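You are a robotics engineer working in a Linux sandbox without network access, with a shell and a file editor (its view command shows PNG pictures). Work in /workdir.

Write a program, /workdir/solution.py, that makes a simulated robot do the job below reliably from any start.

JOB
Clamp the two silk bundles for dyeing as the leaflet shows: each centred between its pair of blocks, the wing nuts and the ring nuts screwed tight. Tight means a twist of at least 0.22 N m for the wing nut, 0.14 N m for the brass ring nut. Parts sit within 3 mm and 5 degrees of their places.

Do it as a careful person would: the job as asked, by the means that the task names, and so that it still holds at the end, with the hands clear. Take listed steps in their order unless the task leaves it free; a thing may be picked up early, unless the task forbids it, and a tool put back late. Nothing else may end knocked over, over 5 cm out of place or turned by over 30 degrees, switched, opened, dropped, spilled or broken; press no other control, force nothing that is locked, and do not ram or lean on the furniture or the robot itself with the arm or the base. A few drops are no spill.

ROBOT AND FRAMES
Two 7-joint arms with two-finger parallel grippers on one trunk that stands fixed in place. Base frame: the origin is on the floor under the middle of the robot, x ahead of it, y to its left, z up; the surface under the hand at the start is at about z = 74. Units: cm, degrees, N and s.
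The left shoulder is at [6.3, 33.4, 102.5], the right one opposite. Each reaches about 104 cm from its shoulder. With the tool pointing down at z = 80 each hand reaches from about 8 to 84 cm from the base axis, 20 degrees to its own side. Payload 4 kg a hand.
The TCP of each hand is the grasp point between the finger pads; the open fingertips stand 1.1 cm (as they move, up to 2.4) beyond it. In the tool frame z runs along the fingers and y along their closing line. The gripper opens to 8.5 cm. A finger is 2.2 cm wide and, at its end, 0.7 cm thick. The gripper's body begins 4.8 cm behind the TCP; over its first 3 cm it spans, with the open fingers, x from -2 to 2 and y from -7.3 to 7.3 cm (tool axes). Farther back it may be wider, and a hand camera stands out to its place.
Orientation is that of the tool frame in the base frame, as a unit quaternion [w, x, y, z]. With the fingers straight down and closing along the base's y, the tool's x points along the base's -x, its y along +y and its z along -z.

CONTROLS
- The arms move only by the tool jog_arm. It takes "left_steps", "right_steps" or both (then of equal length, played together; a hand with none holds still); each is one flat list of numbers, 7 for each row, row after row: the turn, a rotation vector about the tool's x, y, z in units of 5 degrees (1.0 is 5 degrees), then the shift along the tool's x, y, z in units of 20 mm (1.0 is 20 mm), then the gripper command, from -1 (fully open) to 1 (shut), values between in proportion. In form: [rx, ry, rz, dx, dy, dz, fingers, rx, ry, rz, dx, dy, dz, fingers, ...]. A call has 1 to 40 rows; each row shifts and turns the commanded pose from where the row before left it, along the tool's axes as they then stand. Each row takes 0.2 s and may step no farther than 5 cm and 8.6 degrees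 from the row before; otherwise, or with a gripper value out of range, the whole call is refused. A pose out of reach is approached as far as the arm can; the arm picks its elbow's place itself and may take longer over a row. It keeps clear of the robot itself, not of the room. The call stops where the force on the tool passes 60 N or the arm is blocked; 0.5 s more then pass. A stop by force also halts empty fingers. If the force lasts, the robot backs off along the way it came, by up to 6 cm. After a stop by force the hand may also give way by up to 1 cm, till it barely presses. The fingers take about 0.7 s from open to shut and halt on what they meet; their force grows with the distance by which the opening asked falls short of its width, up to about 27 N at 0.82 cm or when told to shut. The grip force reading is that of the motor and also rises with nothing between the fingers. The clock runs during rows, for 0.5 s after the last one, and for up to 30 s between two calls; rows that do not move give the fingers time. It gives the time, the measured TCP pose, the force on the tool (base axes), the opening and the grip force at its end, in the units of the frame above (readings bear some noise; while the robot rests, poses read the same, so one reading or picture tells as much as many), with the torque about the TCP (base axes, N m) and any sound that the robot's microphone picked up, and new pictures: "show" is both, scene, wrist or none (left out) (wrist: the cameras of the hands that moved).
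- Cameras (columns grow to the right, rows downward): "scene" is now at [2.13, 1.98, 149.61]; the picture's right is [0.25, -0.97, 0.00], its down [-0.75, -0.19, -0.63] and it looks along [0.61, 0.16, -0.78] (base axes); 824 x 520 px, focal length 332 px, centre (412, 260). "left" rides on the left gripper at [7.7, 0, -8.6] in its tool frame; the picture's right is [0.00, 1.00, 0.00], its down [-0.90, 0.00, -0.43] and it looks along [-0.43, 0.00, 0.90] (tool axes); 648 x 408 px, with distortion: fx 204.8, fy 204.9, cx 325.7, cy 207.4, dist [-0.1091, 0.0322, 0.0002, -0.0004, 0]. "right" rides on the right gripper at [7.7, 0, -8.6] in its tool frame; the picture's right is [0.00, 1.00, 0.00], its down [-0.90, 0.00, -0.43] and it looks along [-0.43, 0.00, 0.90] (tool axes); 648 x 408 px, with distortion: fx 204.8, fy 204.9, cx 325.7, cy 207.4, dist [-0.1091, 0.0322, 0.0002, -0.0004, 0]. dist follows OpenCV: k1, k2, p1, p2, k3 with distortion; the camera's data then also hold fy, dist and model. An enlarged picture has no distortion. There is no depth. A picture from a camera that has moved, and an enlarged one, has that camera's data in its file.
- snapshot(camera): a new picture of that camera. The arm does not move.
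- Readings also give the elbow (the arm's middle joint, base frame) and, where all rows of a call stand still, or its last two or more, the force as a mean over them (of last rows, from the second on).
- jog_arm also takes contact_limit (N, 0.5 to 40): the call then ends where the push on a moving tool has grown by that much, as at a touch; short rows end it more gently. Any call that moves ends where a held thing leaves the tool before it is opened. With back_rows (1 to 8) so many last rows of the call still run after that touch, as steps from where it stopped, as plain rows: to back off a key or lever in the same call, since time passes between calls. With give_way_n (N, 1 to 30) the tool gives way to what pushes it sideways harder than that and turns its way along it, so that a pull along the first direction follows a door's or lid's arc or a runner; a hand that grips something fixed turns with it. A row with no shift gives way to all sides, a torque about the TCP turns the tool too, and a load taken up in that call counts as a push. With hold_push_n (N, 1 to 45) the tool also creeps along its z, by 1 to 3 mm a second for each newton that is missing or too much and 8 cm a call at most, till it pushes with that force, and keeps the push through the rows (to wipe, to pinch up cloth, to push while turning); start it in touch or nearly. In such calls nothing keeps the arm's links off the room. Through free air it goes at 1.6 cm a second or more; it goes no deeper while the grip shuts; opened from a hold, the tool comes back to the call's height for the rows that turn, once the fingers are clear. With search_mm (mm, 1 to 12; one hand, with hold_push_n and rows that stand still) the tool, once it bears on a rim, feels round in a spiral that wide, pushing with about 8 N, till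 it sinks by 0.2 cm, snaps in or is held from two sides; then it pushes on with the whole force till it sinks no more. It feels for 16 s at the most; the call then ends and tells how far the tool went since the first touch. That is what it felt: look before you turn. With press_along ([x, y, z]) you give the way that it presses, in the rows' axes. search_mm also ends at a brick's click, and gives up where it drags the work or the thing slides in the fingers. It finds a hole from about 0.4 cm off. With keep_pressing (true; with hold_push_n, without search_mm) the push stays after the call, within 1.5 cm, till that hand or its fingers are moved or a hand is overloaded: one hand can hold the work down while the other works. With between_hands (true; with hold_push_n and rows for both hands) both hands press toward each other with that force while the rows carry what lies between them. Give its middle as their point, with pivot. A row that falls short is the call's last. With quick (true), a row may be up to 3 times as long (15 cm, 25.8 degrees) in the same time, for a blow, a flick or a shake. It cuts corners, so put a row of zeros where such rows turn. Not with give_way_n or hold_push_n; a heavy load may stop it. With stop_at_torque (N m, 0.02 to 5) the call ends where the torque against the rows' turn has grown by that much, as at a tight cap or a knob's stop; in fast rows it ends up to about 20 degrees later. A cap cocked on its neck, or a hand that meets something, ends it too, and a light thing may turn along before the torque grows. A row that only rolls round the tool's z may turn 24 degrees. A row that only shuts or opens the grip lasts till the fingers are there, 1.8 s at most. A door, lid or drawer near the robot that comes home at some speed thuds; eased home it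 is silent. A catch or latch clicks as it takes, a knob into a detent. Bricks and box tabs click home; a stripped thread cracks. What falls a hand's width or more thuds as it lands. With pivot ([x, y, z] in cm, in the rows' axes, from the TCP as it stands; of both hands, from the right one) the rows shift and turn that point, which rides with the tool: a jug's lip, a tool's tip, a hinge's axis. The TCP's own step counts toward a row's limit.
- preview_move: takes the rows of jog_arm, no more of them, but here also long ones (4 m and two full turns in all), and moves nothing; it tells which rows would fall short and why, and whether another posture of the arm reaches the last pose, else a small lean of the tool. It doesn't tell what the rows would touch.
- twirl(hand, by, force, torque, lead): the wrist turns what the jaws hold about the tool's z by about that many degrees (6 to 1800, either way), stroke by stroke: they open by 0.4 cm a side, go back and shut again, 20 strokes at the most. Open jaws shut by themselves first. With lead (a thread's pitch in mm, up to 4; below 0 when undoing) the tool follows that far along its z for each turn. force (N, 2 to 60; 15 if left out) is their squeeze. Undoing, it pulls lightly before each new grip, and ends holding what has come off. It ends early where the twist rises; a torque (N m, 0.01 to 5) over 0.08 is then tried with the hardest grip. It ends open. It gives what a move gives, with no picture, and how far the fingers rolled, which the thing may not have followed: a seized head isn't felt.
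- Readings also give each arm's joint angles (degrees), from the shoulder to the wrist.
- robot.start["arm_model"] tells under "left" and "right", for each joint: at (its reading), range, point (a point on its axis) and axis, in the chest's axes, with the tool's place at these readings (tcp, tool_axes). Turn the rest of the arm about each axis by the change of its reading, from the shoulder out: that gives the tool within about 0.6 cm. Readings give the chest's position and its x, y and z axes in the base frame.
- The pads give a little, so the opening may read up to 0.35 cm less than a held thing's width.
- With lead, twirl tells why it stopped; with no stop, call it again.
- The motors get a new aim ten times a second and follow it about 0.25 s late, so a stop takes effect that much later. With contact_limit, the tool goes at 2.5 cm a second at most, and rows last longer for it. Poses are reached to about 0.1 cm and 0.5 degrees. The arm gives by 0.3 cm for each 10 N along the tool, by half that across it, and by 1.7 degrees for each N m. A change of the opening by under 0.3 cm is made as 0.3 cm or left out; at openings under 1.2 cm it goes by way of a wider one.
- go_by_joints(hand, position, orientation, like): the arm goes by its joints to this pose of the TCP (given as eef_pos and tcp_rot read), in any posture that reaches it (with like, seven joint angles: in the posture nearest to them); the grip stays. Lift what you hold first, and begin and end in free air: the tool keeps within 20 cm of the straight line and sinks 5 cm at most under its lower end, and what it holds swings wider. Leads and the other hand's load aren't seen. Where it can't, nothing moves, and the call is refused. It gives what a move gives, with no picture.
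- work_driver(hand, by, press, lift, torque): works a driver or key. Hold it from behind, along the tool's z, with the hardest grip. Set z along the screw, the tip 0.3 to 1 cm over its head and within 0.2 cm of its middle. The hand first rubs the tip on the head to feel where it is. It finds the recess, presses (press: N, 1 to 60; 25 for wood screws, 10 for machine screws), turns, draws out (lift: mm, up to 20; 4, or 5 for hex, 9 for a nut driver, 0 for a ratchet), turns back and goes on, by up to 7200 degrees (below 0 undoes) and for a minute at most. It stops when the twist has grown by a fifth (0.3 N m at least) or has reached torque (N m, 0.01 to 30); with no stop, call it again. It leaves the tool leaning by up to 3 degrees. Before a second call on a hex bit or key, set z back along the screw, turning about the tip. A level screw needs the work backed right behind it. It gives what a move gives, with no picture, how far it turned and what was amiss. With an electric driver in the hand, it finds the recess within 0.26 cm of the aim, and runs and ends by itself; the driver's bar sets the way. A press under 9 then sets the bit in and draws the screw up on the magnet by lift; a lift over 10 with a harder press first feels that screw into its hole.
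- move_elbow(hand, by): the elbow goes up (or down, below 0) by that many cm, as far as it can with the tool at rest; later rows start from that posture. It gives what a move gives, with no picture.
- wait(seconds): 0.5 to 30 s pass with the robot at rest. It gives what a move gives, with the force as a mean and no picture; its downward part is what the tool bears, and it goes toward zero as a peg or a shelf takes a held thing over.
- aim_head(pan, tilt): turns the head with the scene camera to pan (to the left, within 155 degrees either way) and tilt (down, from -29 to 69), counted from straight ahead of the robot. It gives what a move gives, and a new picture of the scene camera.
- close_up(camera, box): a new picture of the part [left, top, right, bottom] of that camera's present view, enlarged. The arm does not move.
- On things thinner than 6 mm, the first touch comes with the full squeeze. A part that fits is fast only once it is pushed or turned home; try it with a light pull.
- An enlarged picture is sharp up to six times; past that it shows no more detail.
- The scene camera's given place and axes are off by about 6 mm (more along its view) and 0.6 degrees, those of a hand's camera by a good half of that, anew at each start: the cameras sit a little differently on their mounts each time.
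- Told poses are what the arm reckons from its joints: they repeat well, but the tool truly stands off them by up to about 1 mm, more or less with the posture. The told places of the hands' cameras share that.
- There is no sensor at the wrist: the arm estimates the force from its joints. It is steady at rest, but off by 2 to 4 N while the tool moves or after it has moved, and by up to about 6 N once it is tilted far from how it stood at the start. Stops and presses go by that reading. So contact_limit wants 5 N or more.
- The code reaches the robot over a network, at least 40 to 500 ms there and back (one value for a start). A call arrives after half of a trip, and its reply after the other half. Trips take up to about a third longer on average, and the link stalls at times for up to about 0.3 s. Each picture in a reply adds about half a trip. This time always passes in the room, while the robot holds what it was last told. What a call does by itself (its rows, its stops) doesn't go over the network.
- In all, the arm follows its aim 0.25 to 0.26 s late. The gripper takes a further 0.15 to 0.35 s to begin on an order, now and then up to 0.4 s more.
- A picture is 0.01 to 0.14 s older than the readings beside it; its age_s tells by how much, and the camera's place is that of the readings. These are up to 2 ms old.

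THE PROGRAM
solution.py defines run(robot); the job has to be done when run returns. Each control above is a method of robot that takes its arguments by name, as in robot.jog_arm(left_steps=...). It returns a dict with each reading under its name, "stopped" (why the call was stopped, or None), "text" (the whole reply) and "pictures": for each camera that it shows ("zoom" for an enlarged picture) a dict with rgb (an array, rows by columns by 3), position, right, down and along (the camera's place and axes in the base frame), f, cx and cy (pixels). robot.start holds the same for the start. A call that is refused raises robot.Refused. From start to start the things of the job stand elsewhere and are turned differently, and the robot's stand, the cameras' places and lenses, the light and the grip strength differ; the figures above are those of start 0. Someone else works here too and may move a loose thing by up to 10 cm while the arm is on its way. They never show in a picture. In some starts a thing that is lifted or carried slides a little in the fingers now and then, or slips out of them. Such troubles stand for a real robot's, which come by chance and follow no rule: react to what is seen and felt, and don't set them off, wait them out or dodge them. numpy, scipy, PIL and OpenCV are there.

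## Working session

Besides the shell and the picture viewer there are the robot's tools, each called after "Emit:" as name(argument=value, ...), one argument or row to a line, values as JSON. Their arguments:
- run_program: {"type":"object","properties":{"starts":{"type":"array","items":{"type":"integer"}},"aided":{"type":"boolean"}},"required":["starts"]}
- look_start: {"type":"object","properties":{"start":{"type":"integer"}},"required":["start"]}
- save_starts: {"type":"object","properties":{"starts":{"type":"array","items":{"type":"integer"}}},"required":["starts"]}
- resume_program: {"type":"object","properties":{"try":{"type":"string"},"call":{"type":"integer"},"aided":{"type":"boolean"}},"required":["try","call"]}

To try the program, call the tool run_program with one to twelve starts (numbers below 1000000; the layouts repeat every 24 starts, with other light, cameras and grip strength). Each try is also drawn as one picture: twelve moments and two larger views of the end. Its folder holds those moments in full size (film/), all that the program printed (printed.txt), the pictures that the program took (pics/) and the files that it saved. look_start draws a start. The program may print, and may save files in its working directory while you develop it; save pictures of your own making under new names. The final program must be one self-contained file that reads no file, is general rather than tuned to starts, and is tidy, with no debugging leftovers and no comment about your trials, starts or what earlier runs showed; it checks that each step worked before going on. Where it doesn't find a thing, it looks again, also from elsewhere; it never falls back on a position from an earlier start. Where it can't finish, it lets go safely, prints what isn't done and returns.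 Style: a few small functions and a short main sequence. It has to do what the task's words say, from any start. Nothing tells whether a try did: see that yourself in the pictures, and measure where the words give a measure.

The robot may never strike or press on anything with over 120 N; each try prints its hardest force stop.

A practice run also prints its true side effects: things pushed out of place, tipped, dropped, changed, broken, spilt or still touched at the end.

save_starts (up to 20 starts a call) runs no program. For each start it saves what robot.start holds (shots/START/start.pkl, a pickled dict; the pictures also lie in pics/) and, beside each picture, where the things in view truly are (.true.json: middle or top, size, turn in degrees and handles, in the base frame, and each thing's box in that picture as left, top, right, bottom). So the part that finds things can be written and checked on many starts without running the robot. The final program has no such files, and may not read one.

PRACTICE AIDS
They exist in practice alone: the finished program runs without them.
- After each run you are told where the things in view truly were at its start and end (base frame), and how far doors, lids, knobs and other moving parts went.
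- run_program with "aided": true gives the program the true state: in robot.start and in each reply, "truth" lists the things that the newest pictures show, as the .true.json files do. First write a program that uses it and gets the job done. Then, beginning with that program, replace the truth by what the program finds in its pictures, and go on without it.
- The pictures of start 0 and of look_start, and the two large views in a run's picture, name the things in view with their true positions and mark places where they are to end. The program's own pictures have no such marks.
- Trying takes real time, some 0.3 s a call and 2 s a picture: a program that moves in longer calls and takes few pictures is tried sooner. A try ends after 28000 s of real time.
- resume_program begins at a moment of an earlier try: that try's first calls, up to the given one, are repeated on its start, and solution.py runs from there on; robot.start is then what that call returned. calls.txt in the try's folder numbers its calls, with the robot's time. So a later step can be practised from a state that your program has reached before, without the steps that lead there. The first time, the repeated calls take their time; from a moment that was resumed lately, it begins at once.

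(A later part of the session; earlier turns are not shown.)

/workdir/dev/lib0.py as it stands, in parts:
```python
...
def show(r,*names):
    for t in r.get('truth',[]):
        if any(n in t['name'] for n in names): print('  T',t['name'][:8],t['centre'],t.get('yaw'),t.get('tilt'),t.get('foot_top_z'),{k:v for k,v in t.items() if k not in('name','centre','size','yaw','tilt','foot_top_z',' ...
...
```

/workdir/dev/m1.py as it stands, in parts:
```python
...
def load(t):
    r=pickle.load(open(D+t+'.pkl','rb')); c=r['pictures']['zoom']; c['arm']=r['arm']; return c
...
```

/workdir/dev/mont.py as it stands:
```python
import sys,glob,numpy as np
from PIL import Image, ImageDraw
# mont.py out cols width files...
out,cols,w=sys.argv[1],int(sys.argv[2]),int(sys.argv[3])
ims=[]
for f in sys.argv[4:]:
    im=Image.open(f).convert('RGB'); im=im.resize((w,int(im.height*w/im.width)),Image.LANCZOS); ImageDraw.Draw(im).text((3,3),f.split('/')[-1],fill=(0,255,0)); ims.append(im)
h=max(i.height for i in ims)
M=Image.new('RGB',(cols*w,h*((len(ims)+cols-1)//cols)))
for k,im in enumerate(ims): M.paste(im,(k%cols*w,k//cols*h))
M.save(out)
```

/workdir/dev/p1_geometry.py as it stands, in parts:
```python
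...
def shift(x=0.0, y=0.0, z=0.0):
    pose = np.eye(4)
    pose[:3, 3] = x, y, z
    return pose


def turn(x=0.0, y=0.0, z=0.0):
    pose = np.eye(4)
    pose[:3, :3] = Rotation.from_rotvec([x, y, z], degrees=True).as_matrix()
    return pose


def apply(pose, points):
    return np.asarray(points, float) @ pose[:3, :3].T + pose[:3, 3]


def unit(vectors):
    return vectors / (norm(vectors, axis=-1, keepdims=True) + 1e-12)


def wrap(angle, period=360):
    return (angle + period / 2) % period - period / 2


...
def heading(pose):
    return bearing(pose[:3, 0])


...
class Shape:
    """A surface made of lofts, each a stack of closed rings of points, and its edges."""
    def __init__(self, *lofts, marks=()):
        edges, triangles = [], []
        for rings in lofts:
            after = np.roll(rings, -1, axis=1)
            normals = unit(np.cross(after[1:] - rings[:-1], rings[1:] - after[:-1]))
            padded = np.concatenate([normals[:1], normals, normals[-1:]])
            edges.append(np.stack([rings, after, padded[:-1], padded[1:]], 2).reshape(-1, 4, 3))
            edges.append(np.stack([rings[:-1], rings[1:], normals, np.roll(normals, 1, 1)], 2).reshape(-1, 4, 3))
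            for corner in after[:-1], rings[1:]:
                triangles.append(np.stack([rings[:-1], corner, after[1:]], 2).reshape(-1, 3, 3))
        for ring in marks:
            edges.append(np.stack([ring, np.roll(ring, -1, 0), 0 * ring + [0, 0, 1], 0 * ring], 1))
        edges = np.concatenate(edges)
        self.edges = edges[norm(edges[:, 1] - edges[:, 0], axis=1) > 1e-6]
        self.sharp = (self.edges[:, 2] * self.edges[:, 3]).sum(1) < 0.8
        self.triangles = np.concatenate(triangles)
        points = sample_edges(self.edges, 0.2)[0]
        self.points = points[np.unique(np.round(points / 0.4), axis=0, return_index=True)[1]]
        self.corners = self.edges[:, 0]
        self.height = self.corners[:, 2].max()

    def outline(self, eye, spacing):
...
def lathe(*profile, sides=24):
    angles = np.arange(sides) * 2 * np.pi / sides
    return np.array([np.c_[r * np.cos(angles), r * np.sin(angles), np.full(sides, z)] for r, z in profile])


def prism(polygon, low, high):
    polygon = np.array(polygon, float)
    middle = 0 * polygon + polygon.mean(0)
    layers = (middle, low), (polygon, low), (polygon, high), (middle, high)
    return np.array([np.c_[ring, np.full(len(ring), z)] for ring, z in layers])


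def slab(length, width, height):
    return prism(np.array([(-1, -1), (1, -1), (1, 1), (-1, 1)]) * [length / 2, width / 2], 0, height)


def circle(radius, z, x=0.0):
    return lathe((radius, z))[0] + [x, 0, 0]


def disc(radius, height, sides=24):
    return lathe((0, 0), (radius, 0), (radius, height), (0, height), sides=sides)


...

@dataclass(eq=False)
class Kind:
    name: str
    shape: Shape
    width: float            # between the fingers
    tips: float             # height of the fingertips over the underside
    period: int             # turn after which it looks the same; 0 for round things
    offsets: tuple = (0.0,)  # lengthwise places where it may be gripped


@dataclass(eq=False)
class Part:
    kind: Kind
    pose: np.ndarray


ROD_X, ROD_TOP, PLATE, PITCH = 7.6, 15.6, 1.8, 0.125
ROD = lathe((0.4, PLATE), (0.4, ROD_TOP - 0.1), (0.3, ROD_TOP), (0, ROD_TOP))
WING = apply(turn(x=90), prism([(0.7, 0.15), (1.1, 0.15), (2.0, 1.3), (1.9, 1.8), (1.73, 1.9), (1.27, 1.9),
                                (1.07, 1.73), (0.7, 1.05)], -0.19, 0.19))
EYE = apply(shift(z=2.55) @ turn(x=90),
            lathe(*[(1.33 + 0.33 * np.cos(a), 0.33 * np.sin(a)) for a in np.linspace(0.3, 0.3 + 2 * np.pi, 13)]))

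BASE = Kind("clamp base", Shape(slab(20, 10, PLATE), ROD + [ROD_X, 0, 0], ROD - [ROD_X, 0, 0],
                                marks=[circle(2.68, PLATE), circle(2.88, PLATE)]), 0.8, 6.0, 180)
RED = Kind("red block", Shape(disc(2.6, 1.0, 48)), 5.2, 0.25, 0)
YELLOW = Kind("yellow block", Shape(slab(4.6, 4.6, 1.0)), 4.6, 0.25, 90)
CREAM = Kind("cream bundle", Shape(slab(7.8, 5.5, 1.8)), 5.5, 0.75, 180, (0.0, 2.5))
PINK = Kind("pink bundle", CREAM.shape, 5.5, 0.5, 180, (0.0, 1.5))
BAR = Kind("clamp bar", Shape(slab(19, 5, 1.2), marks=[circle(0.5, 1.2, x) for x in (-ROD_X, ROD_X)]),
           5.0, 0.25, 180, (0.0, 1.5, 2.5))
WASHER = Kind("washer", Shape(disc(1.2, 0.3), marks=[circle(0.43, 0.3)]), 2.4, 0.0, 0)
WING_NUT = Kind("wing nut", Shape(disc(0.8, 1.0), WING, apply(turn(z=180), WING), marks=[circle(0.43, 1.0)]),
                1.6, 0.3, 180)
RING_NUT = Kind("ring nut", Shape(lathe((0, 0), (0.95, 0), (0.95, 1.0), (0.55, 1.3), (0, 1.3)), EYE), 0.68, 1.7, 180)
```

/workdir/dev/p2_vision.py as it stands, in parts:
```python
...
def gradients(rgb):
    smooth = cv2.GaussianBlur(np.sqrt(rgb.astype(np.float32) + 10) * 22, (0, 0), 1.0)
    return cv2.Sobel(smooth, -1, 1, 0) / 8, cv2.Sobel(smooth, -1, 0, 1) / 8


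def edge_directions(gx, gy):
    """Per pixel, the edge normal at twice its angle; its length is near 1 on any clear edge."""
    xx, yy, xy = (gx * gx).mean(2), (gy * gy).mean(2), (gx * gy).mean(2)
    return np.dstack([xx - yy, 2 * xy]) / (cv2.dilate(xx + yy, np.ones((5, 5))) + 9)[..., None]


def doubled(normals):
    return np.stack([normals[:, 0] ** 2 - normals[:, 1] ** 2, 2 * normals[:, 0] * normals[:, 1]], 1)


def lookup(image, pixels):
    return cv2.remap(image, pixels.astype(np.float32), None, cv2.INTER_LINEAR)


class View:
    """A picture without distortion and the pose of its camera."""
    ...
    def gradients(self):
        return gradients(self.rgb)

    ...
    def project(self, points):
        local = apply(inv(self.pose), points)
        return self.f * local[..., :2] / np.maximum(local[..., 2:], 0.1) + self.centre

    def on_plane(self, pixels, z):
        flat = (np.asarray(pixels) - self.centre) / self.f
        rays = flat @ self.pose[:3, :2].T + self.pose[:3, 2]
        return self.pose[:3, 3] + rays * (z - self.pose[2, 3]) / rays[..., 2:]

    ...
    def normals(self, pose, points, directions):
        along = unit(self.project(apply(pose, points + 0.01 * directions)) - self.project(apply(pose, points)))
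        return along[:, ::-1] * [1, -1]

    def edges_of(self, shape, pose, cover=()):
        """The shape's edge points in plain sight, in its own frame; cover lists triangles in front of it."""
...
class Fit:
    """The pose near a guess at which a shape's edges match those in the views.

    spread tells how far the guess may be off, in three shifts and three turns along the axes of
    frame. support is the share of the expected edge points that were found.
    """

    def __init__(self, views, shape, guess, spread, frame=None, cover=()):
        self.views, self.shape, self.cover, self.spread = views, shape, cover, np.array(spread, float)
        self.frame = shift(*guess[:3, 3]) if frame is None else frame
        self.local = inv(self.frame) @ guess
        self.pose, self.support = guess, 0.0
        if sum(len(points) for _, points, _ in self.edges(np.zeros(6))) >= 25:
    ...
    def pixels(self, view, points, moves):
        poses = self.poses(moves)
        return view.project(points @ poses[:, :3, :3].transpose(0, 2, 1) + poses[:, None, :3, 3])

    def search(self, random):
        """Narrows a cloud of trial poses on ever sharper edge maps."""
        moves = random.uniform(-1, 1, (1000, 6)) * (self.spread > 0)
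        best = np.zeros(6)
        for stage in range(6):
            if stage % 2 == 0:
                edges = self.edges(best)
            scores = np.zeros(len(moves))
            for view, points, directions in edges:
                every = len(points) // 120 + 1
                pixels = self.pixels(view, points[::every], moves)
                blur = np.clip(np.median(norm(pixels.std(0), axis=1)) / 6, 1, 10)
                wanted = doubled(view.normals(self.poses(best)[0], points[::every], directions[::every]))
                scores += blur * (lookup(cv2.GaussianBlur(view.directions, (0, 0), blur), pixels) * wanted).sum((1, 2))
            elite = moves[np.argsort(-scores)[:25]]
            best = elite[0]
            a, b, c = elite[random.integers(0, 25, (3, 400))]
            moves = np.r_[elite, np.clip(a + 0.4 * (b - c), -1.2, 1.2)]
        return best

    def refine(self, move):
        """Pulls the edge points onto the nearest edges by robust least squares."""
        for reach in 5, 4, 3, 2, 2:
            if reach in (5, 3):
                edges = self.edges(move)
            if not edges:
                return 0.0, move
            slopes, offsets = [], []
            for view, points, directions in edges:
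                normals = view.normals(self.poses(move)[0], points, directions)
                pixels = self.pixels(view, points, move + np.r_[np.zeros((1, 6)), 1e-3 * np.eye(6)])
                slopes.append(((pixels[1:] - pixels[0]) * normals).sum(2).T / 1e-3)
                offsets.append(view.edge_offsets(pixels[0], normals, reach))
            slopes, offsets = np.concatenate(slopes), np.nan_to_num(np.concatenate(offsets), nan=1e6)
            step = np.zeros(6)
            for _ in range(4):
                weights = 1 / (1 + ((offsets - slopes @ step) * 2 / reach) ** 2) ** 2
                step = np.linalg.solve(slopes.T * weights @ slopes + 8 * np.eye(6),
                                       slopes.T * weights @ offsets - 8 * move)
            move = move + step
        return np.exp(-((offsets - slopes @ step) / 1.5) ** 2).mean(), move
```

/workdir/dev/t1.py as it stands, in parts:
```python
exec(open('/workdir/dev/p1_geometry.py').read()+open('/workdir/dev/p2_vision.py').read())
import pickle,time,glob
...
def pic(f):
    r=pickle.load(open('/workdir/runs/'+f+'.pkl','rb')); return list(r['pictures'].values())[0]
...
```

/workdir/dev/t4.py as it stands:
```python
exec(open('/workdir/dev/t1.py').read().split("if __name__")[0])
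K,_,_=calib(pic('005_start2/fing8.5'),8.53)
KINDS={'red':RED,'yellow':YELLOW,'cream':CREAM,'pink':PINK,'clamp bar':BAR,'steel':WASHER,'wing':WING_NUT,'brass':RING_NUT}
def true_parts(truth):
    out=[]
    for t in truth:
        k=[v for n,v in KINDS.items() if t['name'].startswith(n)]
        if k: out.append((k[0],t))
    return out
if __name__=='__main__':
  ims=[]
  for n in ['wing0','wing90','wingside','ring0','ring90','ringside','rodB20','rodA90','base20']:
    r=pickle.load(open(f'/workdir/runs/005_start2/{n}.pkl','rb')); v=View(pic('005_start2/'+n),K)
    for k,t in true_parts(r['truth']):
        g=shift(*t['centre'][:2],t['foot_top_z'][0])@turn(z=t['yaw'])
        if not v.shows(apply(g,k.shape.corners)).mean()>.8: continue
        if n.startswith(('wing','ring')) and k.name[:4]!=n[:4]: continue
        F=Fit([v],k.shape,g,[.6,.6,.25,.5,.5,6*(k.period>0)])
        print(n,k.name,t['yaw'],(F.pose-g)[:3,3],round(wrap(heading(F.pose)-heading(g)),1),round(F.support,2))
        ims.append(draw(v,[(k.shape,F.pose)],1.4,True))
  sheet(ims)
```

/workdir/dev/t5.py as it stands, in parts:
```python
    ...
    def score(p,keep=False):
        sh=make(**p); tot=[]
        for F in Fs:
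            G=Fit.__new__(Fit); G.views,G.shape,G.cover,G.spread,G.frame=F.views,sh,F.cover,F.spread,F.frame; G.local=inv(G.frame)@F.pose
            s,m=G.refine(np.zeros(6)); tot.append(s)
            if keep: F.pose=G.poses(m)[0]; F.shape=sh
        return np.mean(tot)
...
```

View /tmp/m.png

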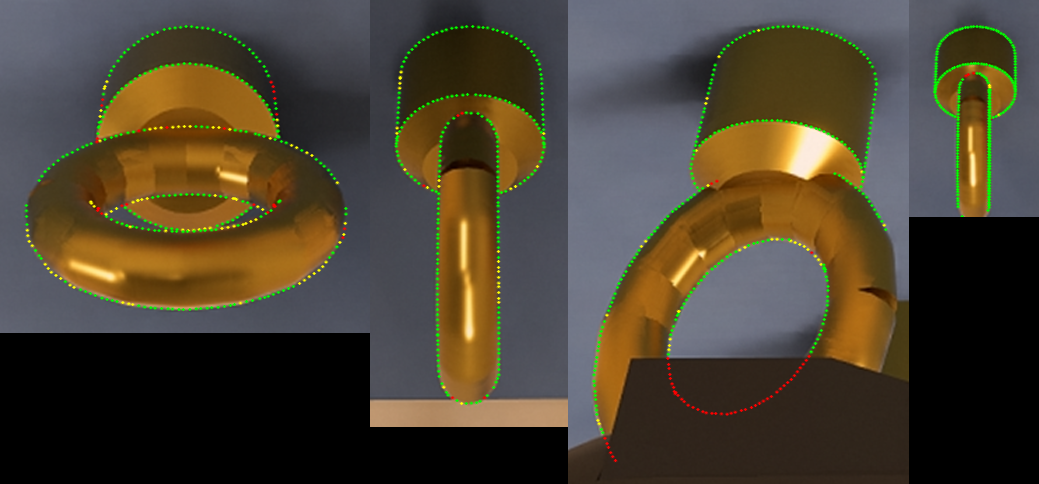

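```bash
cd /workdir && python3 - <<'E'
s=open('dev/p1_geometry.py').read()
s=s.replace("(1.33 + 0.33 * np.cos(a), 0.33 * np.sin(a))","(1.19 + 0.355 * np.cos(a), 0.355 * np.sin(a))")
s=s.replace("(0.95, 1.0), (0.55, 1.3), (0, 1.3)","(0.95, 1.09), (0.55, 1.38), (0, 1.38)")
open('dev/p1_geometry.py','w').write(s)
E
cat > /tmp/c.py <<'E'
exec(open('/workdir/dev/t4.py').read().split("if __name__=='__main__'")[0])
import json,collections
st=collections.defaultdict(list)
for S in list(range(25))+[29,31,53]:
    r=pickle.load(open(f'shots/{S}/start.pkl','rb')); v=View(r['pictures']['scene'])
    T=json.load(open(glob.glob(f'shots/{S}/pics/*scene*.true.json')[0])); T=T if isinstance(T,list) else T[[k for k in T if isinstance(T[k],list)][0]]
    b=[t for t in T if 'base' in t['name']]
    if S==0: print(T[0]); print(r['arm_model']['right'])
    odd=[(k.name,t['centre'][:2],t['yaw'],t['foot_top_z'][0]) for k,t in true_parts(T) if (k is WASHER and abs(t['foot_top_z'][0]-75.7)>.1) or t['centre'][0]>78.5]
    print(S,[(x['centre'][:2],x['yaw'],x['foot_top_z'][0]) for x in b],round(v.f),odd)
    for k,t in true_parts(T)+[(BASE,x) for x in b]:
        if k in(WASHER,WING_NUT,RING_NUT): continue
        x0,y0,x1,y1=t['box']; c=v.rgb[int((y0+y1)/2-1 if k is not BASE else y1-10),int((x0+x1)/2)-1:int((x0+x1)/2)+2].mean(0)
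        st[k.name].append(cv2.cvtColor(np.float32([[c/255]]),cv2.COLOR_RGB2HSV)[0,0])
    if b:
        p=v.project(np.array(b[0]['centre'][:2]+[74.9])+[-10,0,0]).astype(int); st['mat'].append(cv2.cvtColor(np.float32([[v.rgb[p[1]-2:p[1]+3,p[0]-2:p[0]+3].mean((0,1))/255]]),cv2.COLOR_RGB2HSV)[0,0])
for k,a in st.items():
    a=np.array(a); a[:,0]=wrap(a[:,0]-100)+100; print(k,len(a),np.percentile(a,[4,15,50,85,96],axis=0).T.round(2).tolist())
E
python3 /tmp/c.py | cut -c1-900; cat dev/e7.py dev/e9.py
```

```text
{'name': 'clamp base', 'centre': [59.5, 16.5, 82.7], 'size': [20.0, 10.0, 15.6], 'yaw': -90.0, 'tilt': 0, 'foot_top_z': [74.9, 90.5], 'box': [373, 219, 451, 284]}
{'at': [-2.19, 31.78, -40.4, 74.65, 20.11, 80.6, 142.96], 'range': [[-175.0, 175.0], [-126.0, 126.0], [-175.0, 175.0], [2.0, 145.0], [-175.0, 175.0], [-117.0, 117.0], [-175.0, 175.0]], 'point': [[6.0, -33.0, -12.84], [5.98, -33.54, 0.0], [17.03, -34.6, 17.88], [27.77, -34.52, 35.98], [43.84, -21.61, 32.83], [52.17, -15.29, 31.11], [52.15, -15.23, 14.37]], 'axis': [[0.0, 0.0, 1.0], [0.0381, 0.9993, 0.0], [-0.5263, 0.0201, -0.85], [-0.5215, 0.782, 0.3414], [-0.787, -0.5954, 0.1618], [-0.6031, 0.7977, 0.0023], [0.0001, -0.0028, 1.0]], 'slides': [False, False, False, False, False, False, False], 'tcp': [52.15, -15.19, 0.16], 'tool_axes': [[-1.0, -0.0009, 0.0001], [-0.0009, 1.0, 0.0028], [-0.0001, 0.0028, -1.0]]}
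0 [([59.5, 16.5], -90.0, 74.9)] 332 []
1 [([59.5, 1.5], -90.0, 74.9)] 408 []
2 [([59.5, -3.5], -90.0, 74.9)] 361 []
3 [([64.5, 1.5], -90.0, 74.9)] 310 []
4 [([64.5, 6.5], -90.0, 74.9)] 386 []
5 [([64.5, -3.5], -90.0, 74.9)] 417 [('clamp bar', [84.4, 25.5], -167.0, 74.0)]
6 [([64.5, 1.5], -90.0, 74.9)] 373 []
7 [([65.9, 12.9], 89.0, 74.9)] 406 []
8 [([64.5, 16.5], -90.0, 74.9)] 372 []
9 [([59.5, 16.5], -90.0, 74.9)] 325 []
10 [([64.5, 6.5], -90.0, 74.9)] 418 []
def screw(R,name,A,n,y0,wopen,drop):
    z=R.p[2]
    for i in range(n):
        R.jog([[0,0,2,0,0,.0625/36,1]]*18+[[0]*6+[1]]*2,stop_at_torque=.45,**({'hold_push_n':6} if i==0 else {})); brief(R,name,A)
        if R.r['stopped'] and i>5: break
        if R.r['stopped']: R.go(R.p,down(y0-179))
        R.fingers(wopen); R.jog([[0,0,-4.5,0,0,0,R.grip]]*8); fine(R,np.array([*A[:2],z-.0625*(i+1)+drop]),down(y0),.08); R.fingers(0)
    for i in range(18):
        R.jog([[0,0,.2*(1 if i<8 else 3),0,0,0,1]]*2+[[0]*6+[1]]*2); brief(R,name,A)
    R.fingers(wopen); R.go([*R.p[:2],99])
def run(robot):
    L,R=Arm(robot,'left'),Arm(robot,'right')
    sc=robot.snapshot(camera='scene')['pictures']['scene']
    R.go(R.p-[0,0,2.8],step=.5); R.fingers(3.6); R.go([*R.p[:2],96])
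    rel=pick(R,[50.5,-20.5],90,1.6,.3,zc=95)
    steady(L,[55.5,-3.5,76.67],-35)
    A=np.array([59.5,-11.1,90.5]); M=down(110); q=A+[0,0,.3]-M@rel
    over(R,q,M,95); fine(R,q,M)
    R.go(q-[0,0,4],M,step=.15,contact_limit=12); R.log('touch')
    screw(R,'wing',A,16,110,5.2,.1)

    rel=pick(R,[50.6,-30.6],90,.65,1.9,zc=97)
    A=np.array([59.6,-11.15,90.5]); M=down(110); q=A+[0,0,.3]-M@rel
    over(R,q,M,97); fine(R,q,M); zoom(R,A+[0,0,1],4,'r1'); robot.snapshot(camera='scene')
    R.go(q-[0,0,2],M,step=.1,contact_limit=8); R.log('touch'); near(R.r,'ring',A)
    screw(R,'ring',A,16,110,4.5,.1)
def stroke(R,first,name,A):
    g=1-2*5/8.5
    if not first: R.jog([[0]*6+[g]]+[[0,0,-4.5,0,0,0,g]]*8+[[0]*6+[1]])
    R.jog([[0,0,3,0,0,.0625/24,1]]*12,stop_at_torque=.45); brief(R,name,A)
def run(robot):
    L,R=Arm(robot,'left'),Arm(robot,'right')
    sc=robot.snapshot(camera='scene')['pictures']['scene']
    R.go(R.p-[0,0,2.8],step=.5); R.fingers(3.6); R.go([*R.p[:2],96])
    held=False
    for k,(y,n) in enumerate(((-11.1,11),(4.1,24))):
        t=[t for t in truth(R.r,'wing') if t['centre'][2]<80][-1]
        rel=pick(R,t['centre'],t['yaw'],1.6,.3,zc=97)
        A=np.array([59.5,y,90.5]); M=down(115); q=A+[0,0,.3]-M@rel
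        over(R,q,M,97); fine(R,q,M)
        R.go(q-[0,0,4],M,step=.15,contact_limit=12); R.jog([[0]*6+[1]]*3,hold_push_n=6); R.log('touch'); t0=time.time()
        for i in range(n):
            stroke(R,i==0,'wing',A)
            if not held and abs(truth(R.r,'base')[0]['yaw']+90)>=3:
                held=True; b=truth(R.r,'base')[0]; steady(L,np.array([*b['centre'][:2],76.67])+Rz(b['yaw']+90)@[-4,0,0],-35)
            if R.r['stopped'] and i>9: break
            if R.r['stopped']: R.go(R.p,down(115-179.5))
        print('real',time.time()-t0); near(R.r,'bar',A)
        if k:
            for i in range(8): R.jog([[0,0,.3,0,0,0,1]]*2+[[0]*6+[1]]*2); brief(R,'wing',A)
        R.fingers(5); R.go([*R.p[:2],99])
    t=[t for t in truth(R.r,'wing') if t['centre'][1]<-5][0]; A=np.array(t['centre']); M=down(t['yaw']%180-(180 if t['yaw']%180>150 else 0))
    over(R,A,M,99); fine(R,np.array([*A[:2],t['foot_top_z'][0]+2.75]),M); R.fingers(0)
    for i in range(10): R.jog([[0,0,.4,0,0,0,1]]*2+[[0]*6+[1]]*2); brief(R,'wing',A)
    R.fingers(5); R.go([*R.p[:2],99]); szoom(robot,sc,[59.5,-3.5,84],6,'end')Traceback (most recent call last):
  File "/tmp/c.py", line 13, in <module>
    x0,y0,x1,y1=t['box']; c=v.rgb[int((y0+y1)/2-1 if k is not BASE else y1-10),int((x0+x1)/2)-1:int((x0+x1)/2)+2].mean(0)
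                ~^^^^^^^
KeyError: 'box'
```

```bash
cd /workdir && sed -i "s/if k in(WASHER,WING_NUT,RING_NUT): continue/if k in(WASHER,WING_NUT,RING_NUT) or 'box' not in t: continue/; /if S==0/d" /tmp/c.py && python3 /tmp/c.py | tail -n +12| cut -c1-300; python3 dev/mont.py /tmp/m.png 2 700 runs/012_start{7,12,17}/half{1,-1}.png
```

```text
11 [([64.5, 6.5], -90.0, 74.9)] 346 []
12 [([64.5, 1.5], -90.0, 74.9)] 346 []
13 [([59.5, 11.5], -90.0, 74.9)] 369 []
14 [([59.5, -3.5], -90.0, 74.9)] 338 []
15 [([59.5, 1.5], -90.0, 74.9)] 389 []
16 [([59.5, 11.5], -90.0, 74.9)] 401 []
17 [([64.0, -0.5], 129.0, 74.9)] 308 []
18 [([64.5, 6.5], -90.0, 74.9)] 373 []
19 [([59.5, 6.5], -90.0, 74.9)] 314 []
20 [([59.5, 6.5], -90.0, 74.9)] 325 []
21 [([64.5, 6.5], -90.0, 74.9)] 331 []
22 [([59.5, 6.5], -90.0, 74.9)] 338 []
23 [([59.5, 1.5], -90.0, 74.9)] 378 []
24 [([59.5, 16.5], -90.0, 74.9)] 333 []
29 [([64.5, -3.5], -90.0, 74.9)] 320 [('clamp bar', [84.4, 25.5], -167.0, 74.0)]
31 [([65.9, 12.9], 89.0, 74.9)] 380 []
53 [([64.5, -3.5], -90.0, 74.9)] 345 [('clamp bar', [84.4, 25.5], -167.0, 74.0)]
red block 56 [[3.69, 4.42, 5.11, 5.67, 6.11], [0.74, 0.75, 0.77, 0.79, 0.8], [0.72, 0.78, 0.87, 0.92, 0.96]]
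cream bundle 28 [[35.67, 37.05, 42.89, 51.97, 57.29], [0.13, 0.15, 0.22, 0.27, 0.29], [0.85, 0.87, 0.93, 0.99, 1.0]]
clamp bar 56 [[31.8, 33.12, 34.57, 36.8, 39.44], [0.34, 0.37, 0.39, 0.44, 0.49], [0.21, 0.82, 0.91, 0.99, 1.0]]
yellow block 54 [[41.94, 43.47, 45.55, 48.21, 50.29], [0.69, 0.73, 0.8, 0.86, 0.89], [0.78, 0.9, 0.96, 1.0, 1.0]]
pink bundle 28 [[-4.75, -0.59, 4.13, 7.31, 8.48], [0.21, 0.24, 0.28, 0.31, 0.34], [0.83, 0.86, 0.91, 0.99, 1.0]]
clamp base 28 [[0.0, 28.07, 51.96, 103.86, 221.52], [0.0, 0.01, 0.04, 0.14, 0.2], [0.27, 0.31, 0.96, 1.0, 1.0]]
mat 28 [[210.69, 213.53, 217.9, 221.31, 225.19], [0.15, 0.16, 0.21, 0.24, 0.29], [0.39, 0.42, 0.46, 0.5, 0.51]]
```

View /tmp/m.png

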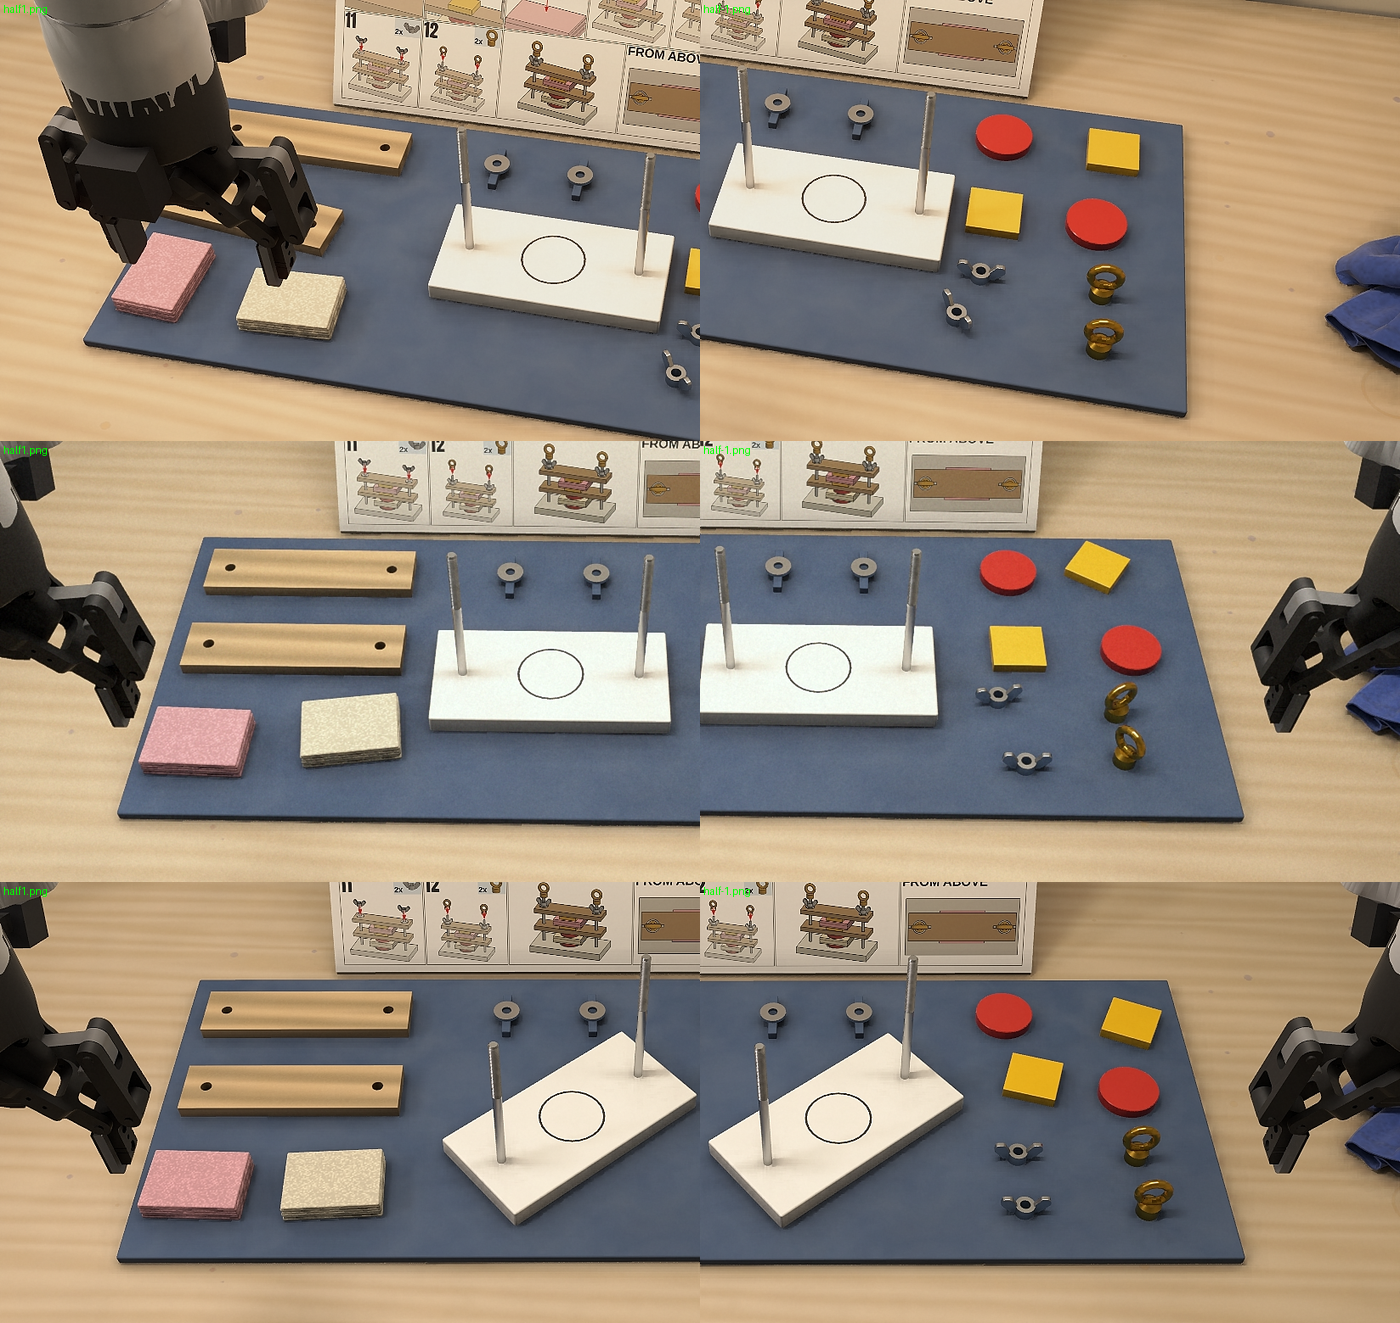

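```bash
cd /workdir && python3 - <<'E'
s=open('dev/p1_geometry.py').read()
a=s.index('@dataclass(eq=False)\nclass Kind')
s=s[:a]+'''@dataclass(eq=False)
class Kind:
    name: str
    shape: Shape
    tint: complex            # saturation and hue, as length and angle
    period: int              # turn after which it looks the same; 0 for round things
    width: float = 0.0       # between the fingers
    tips: float = 0.25       # height of the fingertips over its underside
    offsets: tuple = (0,)    # lengthwise places where it may be gripped

    @property
    def spins(self):
        return [turn(z=angle) for angle in range(0, 360, self.period or 15)]


@dataclass(eq=False)
class Part:
    kind: Kind
    pose: np.ndarray


ROD_X, ROD_TOP, PLATE, PITCH = 7.6, 15.6, 1.8, 0.125
ROD = lathe((0.4, PLATE), (0.4, ROD_TOP - 0.1), (0.3, ROD_TOP), (0, ROD_TOP), sides=16)
WING = apply(turn(x=90), prism([(0.7, 0.15), (1.1, 0.15), (2.0, 1.3), (1.9, 1.8), (1.73, 1.9), (1.27, 1.9),
                                (1.07, 1.73), (0.7, 1.05)], -0.19, 0.19))
COLLAR = lathe((0, 0), (0.95, 0), (0.95, 1.09), (0.55, 1.38), (0, 1.38))
EYE = apply(shift(z=2.55) @ turn(x=90),
            lathe(*[(1.19 + 0.355 * np.cos(a), 0.355 * np.sin(a)) for a in np.linspace(0.3, 0.3 + 2 * np.pi, 13)]))
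BUNDLE = Shape(slab(7.8, 5.55, 1.8))

BASE = Kind("clamp base", Shape(slab(20, 10, PLATE), ROD + [ROD_X, 0, 0], ROD - [ROD_X, 0, 0],
                                marks=[circle(2.68, PLATE), circle(2.88, PLATE)]), 0.03 + 0.03j, 180)
RED = Kind("red block", Shape(disc(2.6, 1.0, 48)), 0.77 + 0.07j, 0, 5.2)
YELLOW = Kind("yellow block", Shape(slab(4.6, 4.6, 1.0)), 0.56 + 0.57j, 90, 4.6)
CREAM = Kind("cream bundle", BUNDLE, 0.16 + 0.15j, 180, 5.4, 0.6, (0, 1, 2, 2.5, -1, -2))
PINK = Kind("pink bundle", BUNDLE, 0.3 + 0.01j, 180, 5.4, 0.5, (0, 1, 2, -1, -2))
BAR = Kind("clamp bar", Shape(slab(19, 5, 1.2), marks=[circle(0.5, 1.2, x) for x in (-ROD_X, ROD_X)]),
           0.34 + 0.23j, 180, 5.0, 0.25, (0, 1, 2, -1, -2))
WASHER = Kind("washer", Shape(disc(1.2, 0.3), marks=[circle(0.43, 0.3)]), 0j, 0, 2.4, -0.3)
WING_NUT = Kind("wing nut", Shape(disc(0.8, 1.0), WING, apply(turn(z=180), WING), marks=[circle(0.43, 1.0)]),
                -0.05 - 0.04j, 180, 1.6, 0.3)
RING_NUT = Kind("ring nut", Shape(COLLAR, EYE), 0.55 + 0.5j, 180, 0.68, 1.8)
'''
s=s.replace("        self.height = self.corners[:, 2].max()\n","        self.height, self.radius = self.corners[:, 2].max(), norm(self.corners[:, :2], axis=1).max()\n")
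open('dev/p1_geometry.py','w').write(s)
E
cat > dev/p3_search.py <<'E'


# ---------------------------------------------------------------- finding things

def tints(rgb):
    hsv = cv2.cvtColor(rgb.astype(np.float32) / 255, cv2.COLOR_RGB2HSV)
    return hsv[..., 1] * np.exp(1j * np.radians(hsv[..., 0]))


def likeness(tint, kind):
    return np.exp(-np.abs(tint - kind.tint) ** 2 / (0.25 + 0.25 * abs(kind.tint)) ** 2)


def plan_view(view, middle, radius, cell):
    """The view redrawn as from above on the level of middle, and the place of each of its pixels."""
    steps = np.arange(-int(radius / cell), int(radius / cell) + 1) * cell
    places = np.dstack(np.meshgrid(steps, steps, 0.0)) + middle
    return lookup(view.rgb, view.project(places)), places


def find_mat(view, middle):
    """The pose of the blue mat, x pointing away from the robot; None if it is not in view."""
    image, places = plan_view(view, middle, 80, 0.3)
    blue = (tints(cv2.blur(image, (3, 3))) * np.exp(-1j * np.radians(218))).real > 0.06
    count, labels = cv2.connectedComponents(blue.astype(np.uint8))
    for label in np.argsort(-np.bincount(labels[blue], minlength=count))[:min(3, count - 1)]:
        centre, sides, angle = cv2.minAreaRect(places[labels == label][:, :2].astype(np.float32))
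        if np.allclose(sorted(sides), 2 * MAT, rtol=0.15):
            return shift(*centre, middle[2]) @ turn(z=wrap(angle + 90 * (sides[0] > sides[1]), 180))


def spot(view, kind, middle, radius, count):
    """The poses on the level of middle where edges and colour are most like a part of this kind."""
    cell, lift = np.clip(kind.shape.radius / 25, 0.1, 0.25), [0, 0, min(kind.shape.height, PLATE)]
    half = int((kind.shape.radius + 2) / cell)
    image, places = plan_view(view, middle + lift, radius + half * cell, cell)
    edges = cv2.GaussianBlur(edge_directions(*gradients(image)), (0, 0), 1.3)
    poses = [turn(z=yaw) for yaw in np.arange(0, kind.period or 1, 180 * cell / kind.shape.radius)]
    scores = []
    for pose in poses:
        points, directions = view.edges_of(kind.shape, shift(*middle) @ pose)
        start, end = (view.on_plane(view.project(apply(pose, p) + middle), places[0, 0, 2])[:, :2] - middle[:2]
                      for p in (points, points + 0.01 * directions))
        within = np.abs(start).max(1) < half * cell
        columns, rows = np.round(start[within] / cell).astype(int).T + half
        template = np.zeros((2 * half + 1, 2 * half + 1, 2), np.float32)
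        np.add.at(template, (rows, columns), -doubled(unit(end - start))[within] / max(len(rows), 1))
        scores.append(cv2.matchTemplate(edges, template, cv2.TM_CCORR))
    inner = np.s_[half:-half, half:-half]
    best = np.max(scores, 0) * (0.1 + cv2.blur(likeness(tints(image), kind), (19, 19))[inner])
    peaks = np.argwhere(best == maximum_filter(best, 19))
    return [shift(*places[inner][row, column] - lift) @ poses[np.argmax([score[row, column] for score in scores])]
            for row, column in peaks[np.argsort(-best[tuple(peaks.T)])[:count]]]


def merit(view, kind, fit):
    """How well edges and colour bear out a fit, from 0 to 1."""
    mask = np.zeros(view.rgb.shape[:2], np.uint8)
    for triangle in np.round(view.project(apply(fit.pose, kind.shape.triangles))).astype(np.int32):
        cv2.fillConvexPoly(mask, triangle, 1)
    return fit.support * np.quantile(likeness(tints(view.rgb[mask > 0][None]), kind), 0.6) if mask.any() else 0.0


def sightings(view, kinds, middle, radius):
    """Possible parts round a point, as pairs of merit and part."""
    found = []
    for kind in kinds:
        tip = 5 if kind is BAR else 1
        for guess in spot(view, kind, middle, radius, 4):
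            fit = Fit([view], kind.shape, guess, [0.8, 0.8, 0.1 * tip, tip, tip, 12 * (kind.period > 0)])
            found.append((merit(view, kind, fit), Part(kind, fit.pose)))
    return found
E
sed -i 's/^ROD_X, ROD_TOP, PLATE, PITCH = .*/MAT = np.array([16.0, 34.0])    # half its depth and width\n&/' dev/p1_geometry.py
sed -i "1s#.*#exec(''.join(open('/workdir/dev/'+f).read() for f in ('p1_geometry.py','p2_vision.py','p3_search.py')))#" dev/t1.py
cat > dev/t6.py <<'E'
exec(open('/workdir/dev/t4.py').read().split("if __name__=='__main__'")[0])
KINDS['clamp base']=BASE
import json
for S in (5,7,12,17):
    T=json.load(open(glob.glob(f'shots/{S}/pics/*scene*.true.json')[0])); T=T if isinstance(T,list) else T[[k for k in T if isinstance(T[k],list)][0]]
    t0=time.time(); mat=find_mat(View(pic(f'012_start{S}/scene')),np.array([60,0,74.9])); print(S,mat[:3,3],heading(mat))
    F=[]
    for h in(1,-1):
        v=View(pic(f'012_start{S}/half{h}'))
        for k in KINDS.values(): F+=sightings(v,[k],apply(mat,[0,18*h,.8*(k is WASHER)]),24)
    for k in KINDS.values():
        o=[]
        for m,p in sorted(F,key=lambda f:-f[0]):
            if p.kind is k:
                d=min(norm(np.array(t['centre'][:2])-p.pose[:2,3]) for kk,t in true_parts(T) if kk is k); o.append(f'{m:.2f}'+(f'({d:.1f})' if d<2.5 else 'x'))
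        print('  ',k.name,*o[:5])
    print(round(time.time()-t0,1))
E
python3 dev/t6.py
```

```text
5 [64.5 -4.2 74.9] 0.0
   red block 0.68(2.4) 0.64x 0.15x 0.15x 0.14x
   yellow block 0.65(2.3) 0.57x 0.31x 0.30x 0.29x
   cream bundle 0.77(2.2) 0.62x 0.51x 0.50x 0.43x
   pink bundle 0.69(2.3) 0.51x 0.46x 0.32x 0.27x
   clamp bar 0.76(2.3) 0.68x 0.55x 0.54x 0.52x
   washer 0.45x 0.44x 0.42x 0.41x 0.24x
   wing nut 0.48(2.1) 0.48(2.0) 0.22x 0.22x 0.21x
   ring nut 0.64(2.1) 0.63(1.9) 0.28x 0.28x 0.27x
   clamp base 0.66(2.4) 0.66(2.4) 0.24x 0.23x 0.21x
12.5
7 [67.2  16.35 74.9 ] 0.0
   red block 0.88(0.5) 0.86(0.6) 0.19x 0.15x 0.13x
   yellow block 0.88(0.6) 0.81(0.5) 0.30x 0.27x 0.24x
   cream bundle 0.72(0.6) 0.57x 0.57x 0.49x 0.45x
   pink bundle 0.79(0.7) 0.53x 0.39x 0.36x 0.29x
   clamp bar 0.67(0.7) 0.55x 0.50x 0.49x 0.47x
   washer 0.49(0.5) 0.48(0.6) 0.48(0.5) 0.48(0.5) 0.23x
   wing nut 0.53(0.6) 0.47(0.6) 0.27x 0.25x 0.23x
   ring nut 0.81(0.6) 0.74(0.6) 0.29x 0.25x 0.22x
   clamp base 0.70(0.5) 0.70(0.5) 0.22x 0.18x 0.16x
12.1
12 [67.5  3.  74.9] 0.0
   red block 0.86(1.8) 0.86(1.7) 0.13x 0.12x 0.12x
   yellow block 0.77(1.7) 0.73(1.8) 0.30x 0.23x 0.23x
   cream bundle 0.70(1.4) 0.59x 0.40x 0.40x 0.38x
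   pink bundle 0.79(1.4) 0.47x 0.33x 0.33x 0.32x
   clamp bar 0.91(1.7) 0.90(1.8) 0.49x 0.49x 0.44x
   washer 0.62(1.7) 0.61(1.7) 0.60(1.7) 0.59(1.7) 0.23x
   wing nut 0.45(1.5) 0.41(1.6) 0.28x 0.28x 0.26x
   ring nut 0.71(1.6) 0.70(1.7) 0.23x 0.19x 0.18x
   clamp base 0.73(1.5) 0.72(1.5) 0.39x 0.37x 0.35x
11.8
17 [66.75  1.35 74.9 ] 0.0
   red block 0.91(0.4) 0.90(0.3) 0.12x 0.12x 0.12x
   yellow block 0.88(0.3) 0.84(0.4) 0.34x 0.25x 0.24x
   cream bundle 0.81(0.3) 0.61x 0.58x 0.57x 0.54x
   pink bundle 0.85(0.3) 0.61x 0.37x 0.36x 0.36x
   clamp bar 0.93(0.5) 0.92(0.4) 0.63x 0.58x 0.48x
   washer 0.45x 0.45x 0.44(0.4) 0.44(0.4) 0.26x
   wing nut 0.39(0.3) 0.38(0.3) 0.18x 0.17x 0.17x
   ring nut 0.78(0.3) 0.74(0.3) 0.22x 0.19x 0.19x
   clamp base 0.66(0.3) 0.66(0.3) 0.34x 0.31x 0.16x
11.6
```

```bash
cd /workdir && python3 - <<'E'
s=open('dev/p2_vision.py').read()
s=s.replace('''        return np.exp(-((offsets - slopes @ step) / 1.5) ** 2).mean(), move
''','''        return np.concatenate([self.agreement(*entry, move, move, 0.5) for entry in edges], 1).mean(), move
''')
s=s.replace('''    def search(self, random):''','''    def agreement(self, view, points, directions, moves, typical, least_blur):
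        """For each move and edge point, how well the picture shows that edge there, up to 1."""
        pixels = self.pixels(view, points, moves)
        blur = np.clip(np.median(norm(pixels.std(0), axis=1)) / 6, least_blur, 10)
        wanted = doubled(view.normals(self.poses(typical)[0], points, directions))
        return blur / least_blur * (lookup(cv2.GaussianBlur(view.directions, (0, 0), blur), pixels) * wanted).sum(2)

    def search(self, random):''')
a=s.index("            scores = np.zeros(len(moves))"); b=s.index("            elite = ")
s=s[:a]+'''            scores = np.zeros(len(moves))
            for view, points, directions in edges:
                every = len(points) // 120 + 1
                scores += self.agreement(view, points[::every], directions[::every], moves, best, 1).sum(1)
'''+s[b:]
s=s.replace("support is the share of the expected edge points that were found.","support, up to 1, tells how much of the expected edges the views show.")
open('dev/p2_vision.py','w').write(s)
E
sed -i 's/if d<2.5/if d<3.3/' dev/t6.py; python3 dev/t6.py; python3 dev/t4.py
```

```text
5 [64.5 -4.2 74.9] 0.0
   red block 0.60(2.4) 0.58(2.7) 0.09x 0.08x 0.08x
   yellow block 0.57(2.3) 0.52(2.7) 0.21x 0.20x 0.17x
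   cream bundle 0.60(2.2) 0.39x 0.36x 0.30x 0.29x
   pink bundle 0.52(2.3) 0.40x 0.23x 0.22x 0.19x
   clamp bar 0.60(2.3) 0.46x 0.39x 0.37x 0.35x
   washer 0.31(2.8) 0.31(2.8) 0.29(2.8) 0.29(2.8) 0.15x
   wing nut 0.29(2.0) 0.29(2.1) 0.17x 0.15x 0.14x
   ring nut 0.46(2.1) 0.45(1.9) 0.17x 0.17x 0.16x
   clamp base 0.48(2.4) 0.47(2.4) 0.16x 0.14x 0.13x
13.0
7 [67.2  16.35 74.9 ] 0.0
   red block 0.70(0.5) 0.69(0.6) 0.09x 0.08x 0.07x
   yellow block 0.69(0.6) 0.67(0.5) 0.17x 0.13x 0.12x
   cream bundle 0.49(0.6) 0.37x 0.37x 0.30x 0.27x
   pink bundle 0.52(0.7) 0.35x 0.26x 0.18x 0.17x
   clamp bar 0.49(0.7) 0.37x 0.33x 0.32x 0.32x
   washer 0.32(0.5) 0.32(0.5) 0.32(0.6) 0.32(0.5) 0.18x
   wing nut 0.28(0.6) 0.26(0.6) 0.14x 0.14x 0.14x
   ring nut 0.52(0.6) 0.48(0.6) 0.21x 0.20x 0.12x
   clamp base 0.45(0.5) 0.45(0.5) 0.10x 0.09x 0.09x
12.6
12 [67.5  3.  74.9] 0.0
   red block 0.71(1.8) 0.70(1.7) 0.07x 0.07x 0.06x
   yellow block 0.66(1.7) 0.60(1.8) 0.18x 0.15x 0.14x
   cream bundle 0.54(1.4) 0.43x 0.29x 0.26x 0.19x
   pink bundle 0.57(1.4) 0.36x 0.23x 0.19x 0.19x
   clamp bar 0.72(1.8) 0.71(1.7) 0.40x 0.40x 0.32x
   washer 0.42(1.7) 0.42(1.7) 0.42(1.7) 0.41(1.7) 0.16x
   wing nut 0.26(1.5) 0.24(1.6) 0.15x 0.14x 0.14x
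   ring nut 0.46(1.6) 0.44(1.7) 0.17x 0.15x 0.12x
   clamp base 0.54(1.5) 0.53(1.5) 0.23x 0.21x 0.17x
12.6
17 [66.75  1.35 74.9 ] 0.0
   red block 0.72(0.3) 0.72(0.4) 0.08x 0.08x 0.07x
   yellow block 0.69(0.3) 0.67(0.4) 0.21x 0.15x 0.15x
   cream bundle 0.57(0.3) 0.39x 0.36x 0.35x 0.35x
   pink bundle 0.58(0.3) 0.43x 0.27x 0.26x 0.26x
   clamp bar 0.73(0.5) 0.72(0.4) 0.52x 0.47x 0.39x
   washer 0.30x 0.30x 0.30(0.4) 0.29(0.4) 0.13x
   wing nut 0.23(0.3) 0.21(0.3) 0.10x 0.09x 0.09x
   ring nut 0.50(0.3) 0.47(0.3) 0.16x 0.13x 0.12x
   clamp base 0.46(0.3) 0.45(0.3) 0.19x 0.16x 0.10x
12.7
wing0 wing nut 90.0 [-0.109 -0.01   0.07 ] -0.1 0.44
wing90 wing nut 90.0 [-0.191  0.091  0.08 ] -0.1 0.53
wingside wing nut 90.0 [-0.362  0.001  0.058] -1.5 0.31
ring0 ring nut 90.0 [-0.116  0.023 -0.003] -0.1 0.53
ring90 ring nut 90.0 [-0.207 -0.004 -0.117] -0.1 0.68
ringside ring nut 90.0 [-0.213 -0.009 -0.101] -0.5 0.58
rodB20 cream bundle 93.0 [-0.155 -0.119  0.15 ] 0.0 0.48
rodA90 red block 90.0 [-0.222  0.107 -0.26 ] -0.0 0.66
rodA90 yellow block 90.0 [-0.222  0.072 -0.236] 0.2 0.53
rodA90 wing nut 42.0 [-0.225  0.169 -0.01 ] -0.1 0.47
rodA90 ring nut 90.0 [-0.231  0.104 -0.157] -1.1 0.71
base20 red block 90.0 [-0.215  0.061 -0.198] -0.0 0.76
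base20 red block 90.0 [-0.212  0.091 -0.125] -0.0 0.75
base20 cream bundle 93.0 [-0.251 -0.012  0.045] -0.2 0.51
base20 yellow block 90.0 [-0.211  0.075 -0.072] 0.1 0.7
base20 washer 90.0 [-0.243  0.051 -0.025] -0.0 0.7
base20 wing nut 42.0 [-0.191  0.061  0.003] 0.6 0.16
base20 ring nut 90.0 [-0.2    0.102 -0.044] -0.4 0.45
base20 wing nut 90.0 [-0.172  0.056  0.006] 1.0 0.27
base20 ring nut 90.0 [-0.174  0.047 -0.019] -1.5 0.44
```

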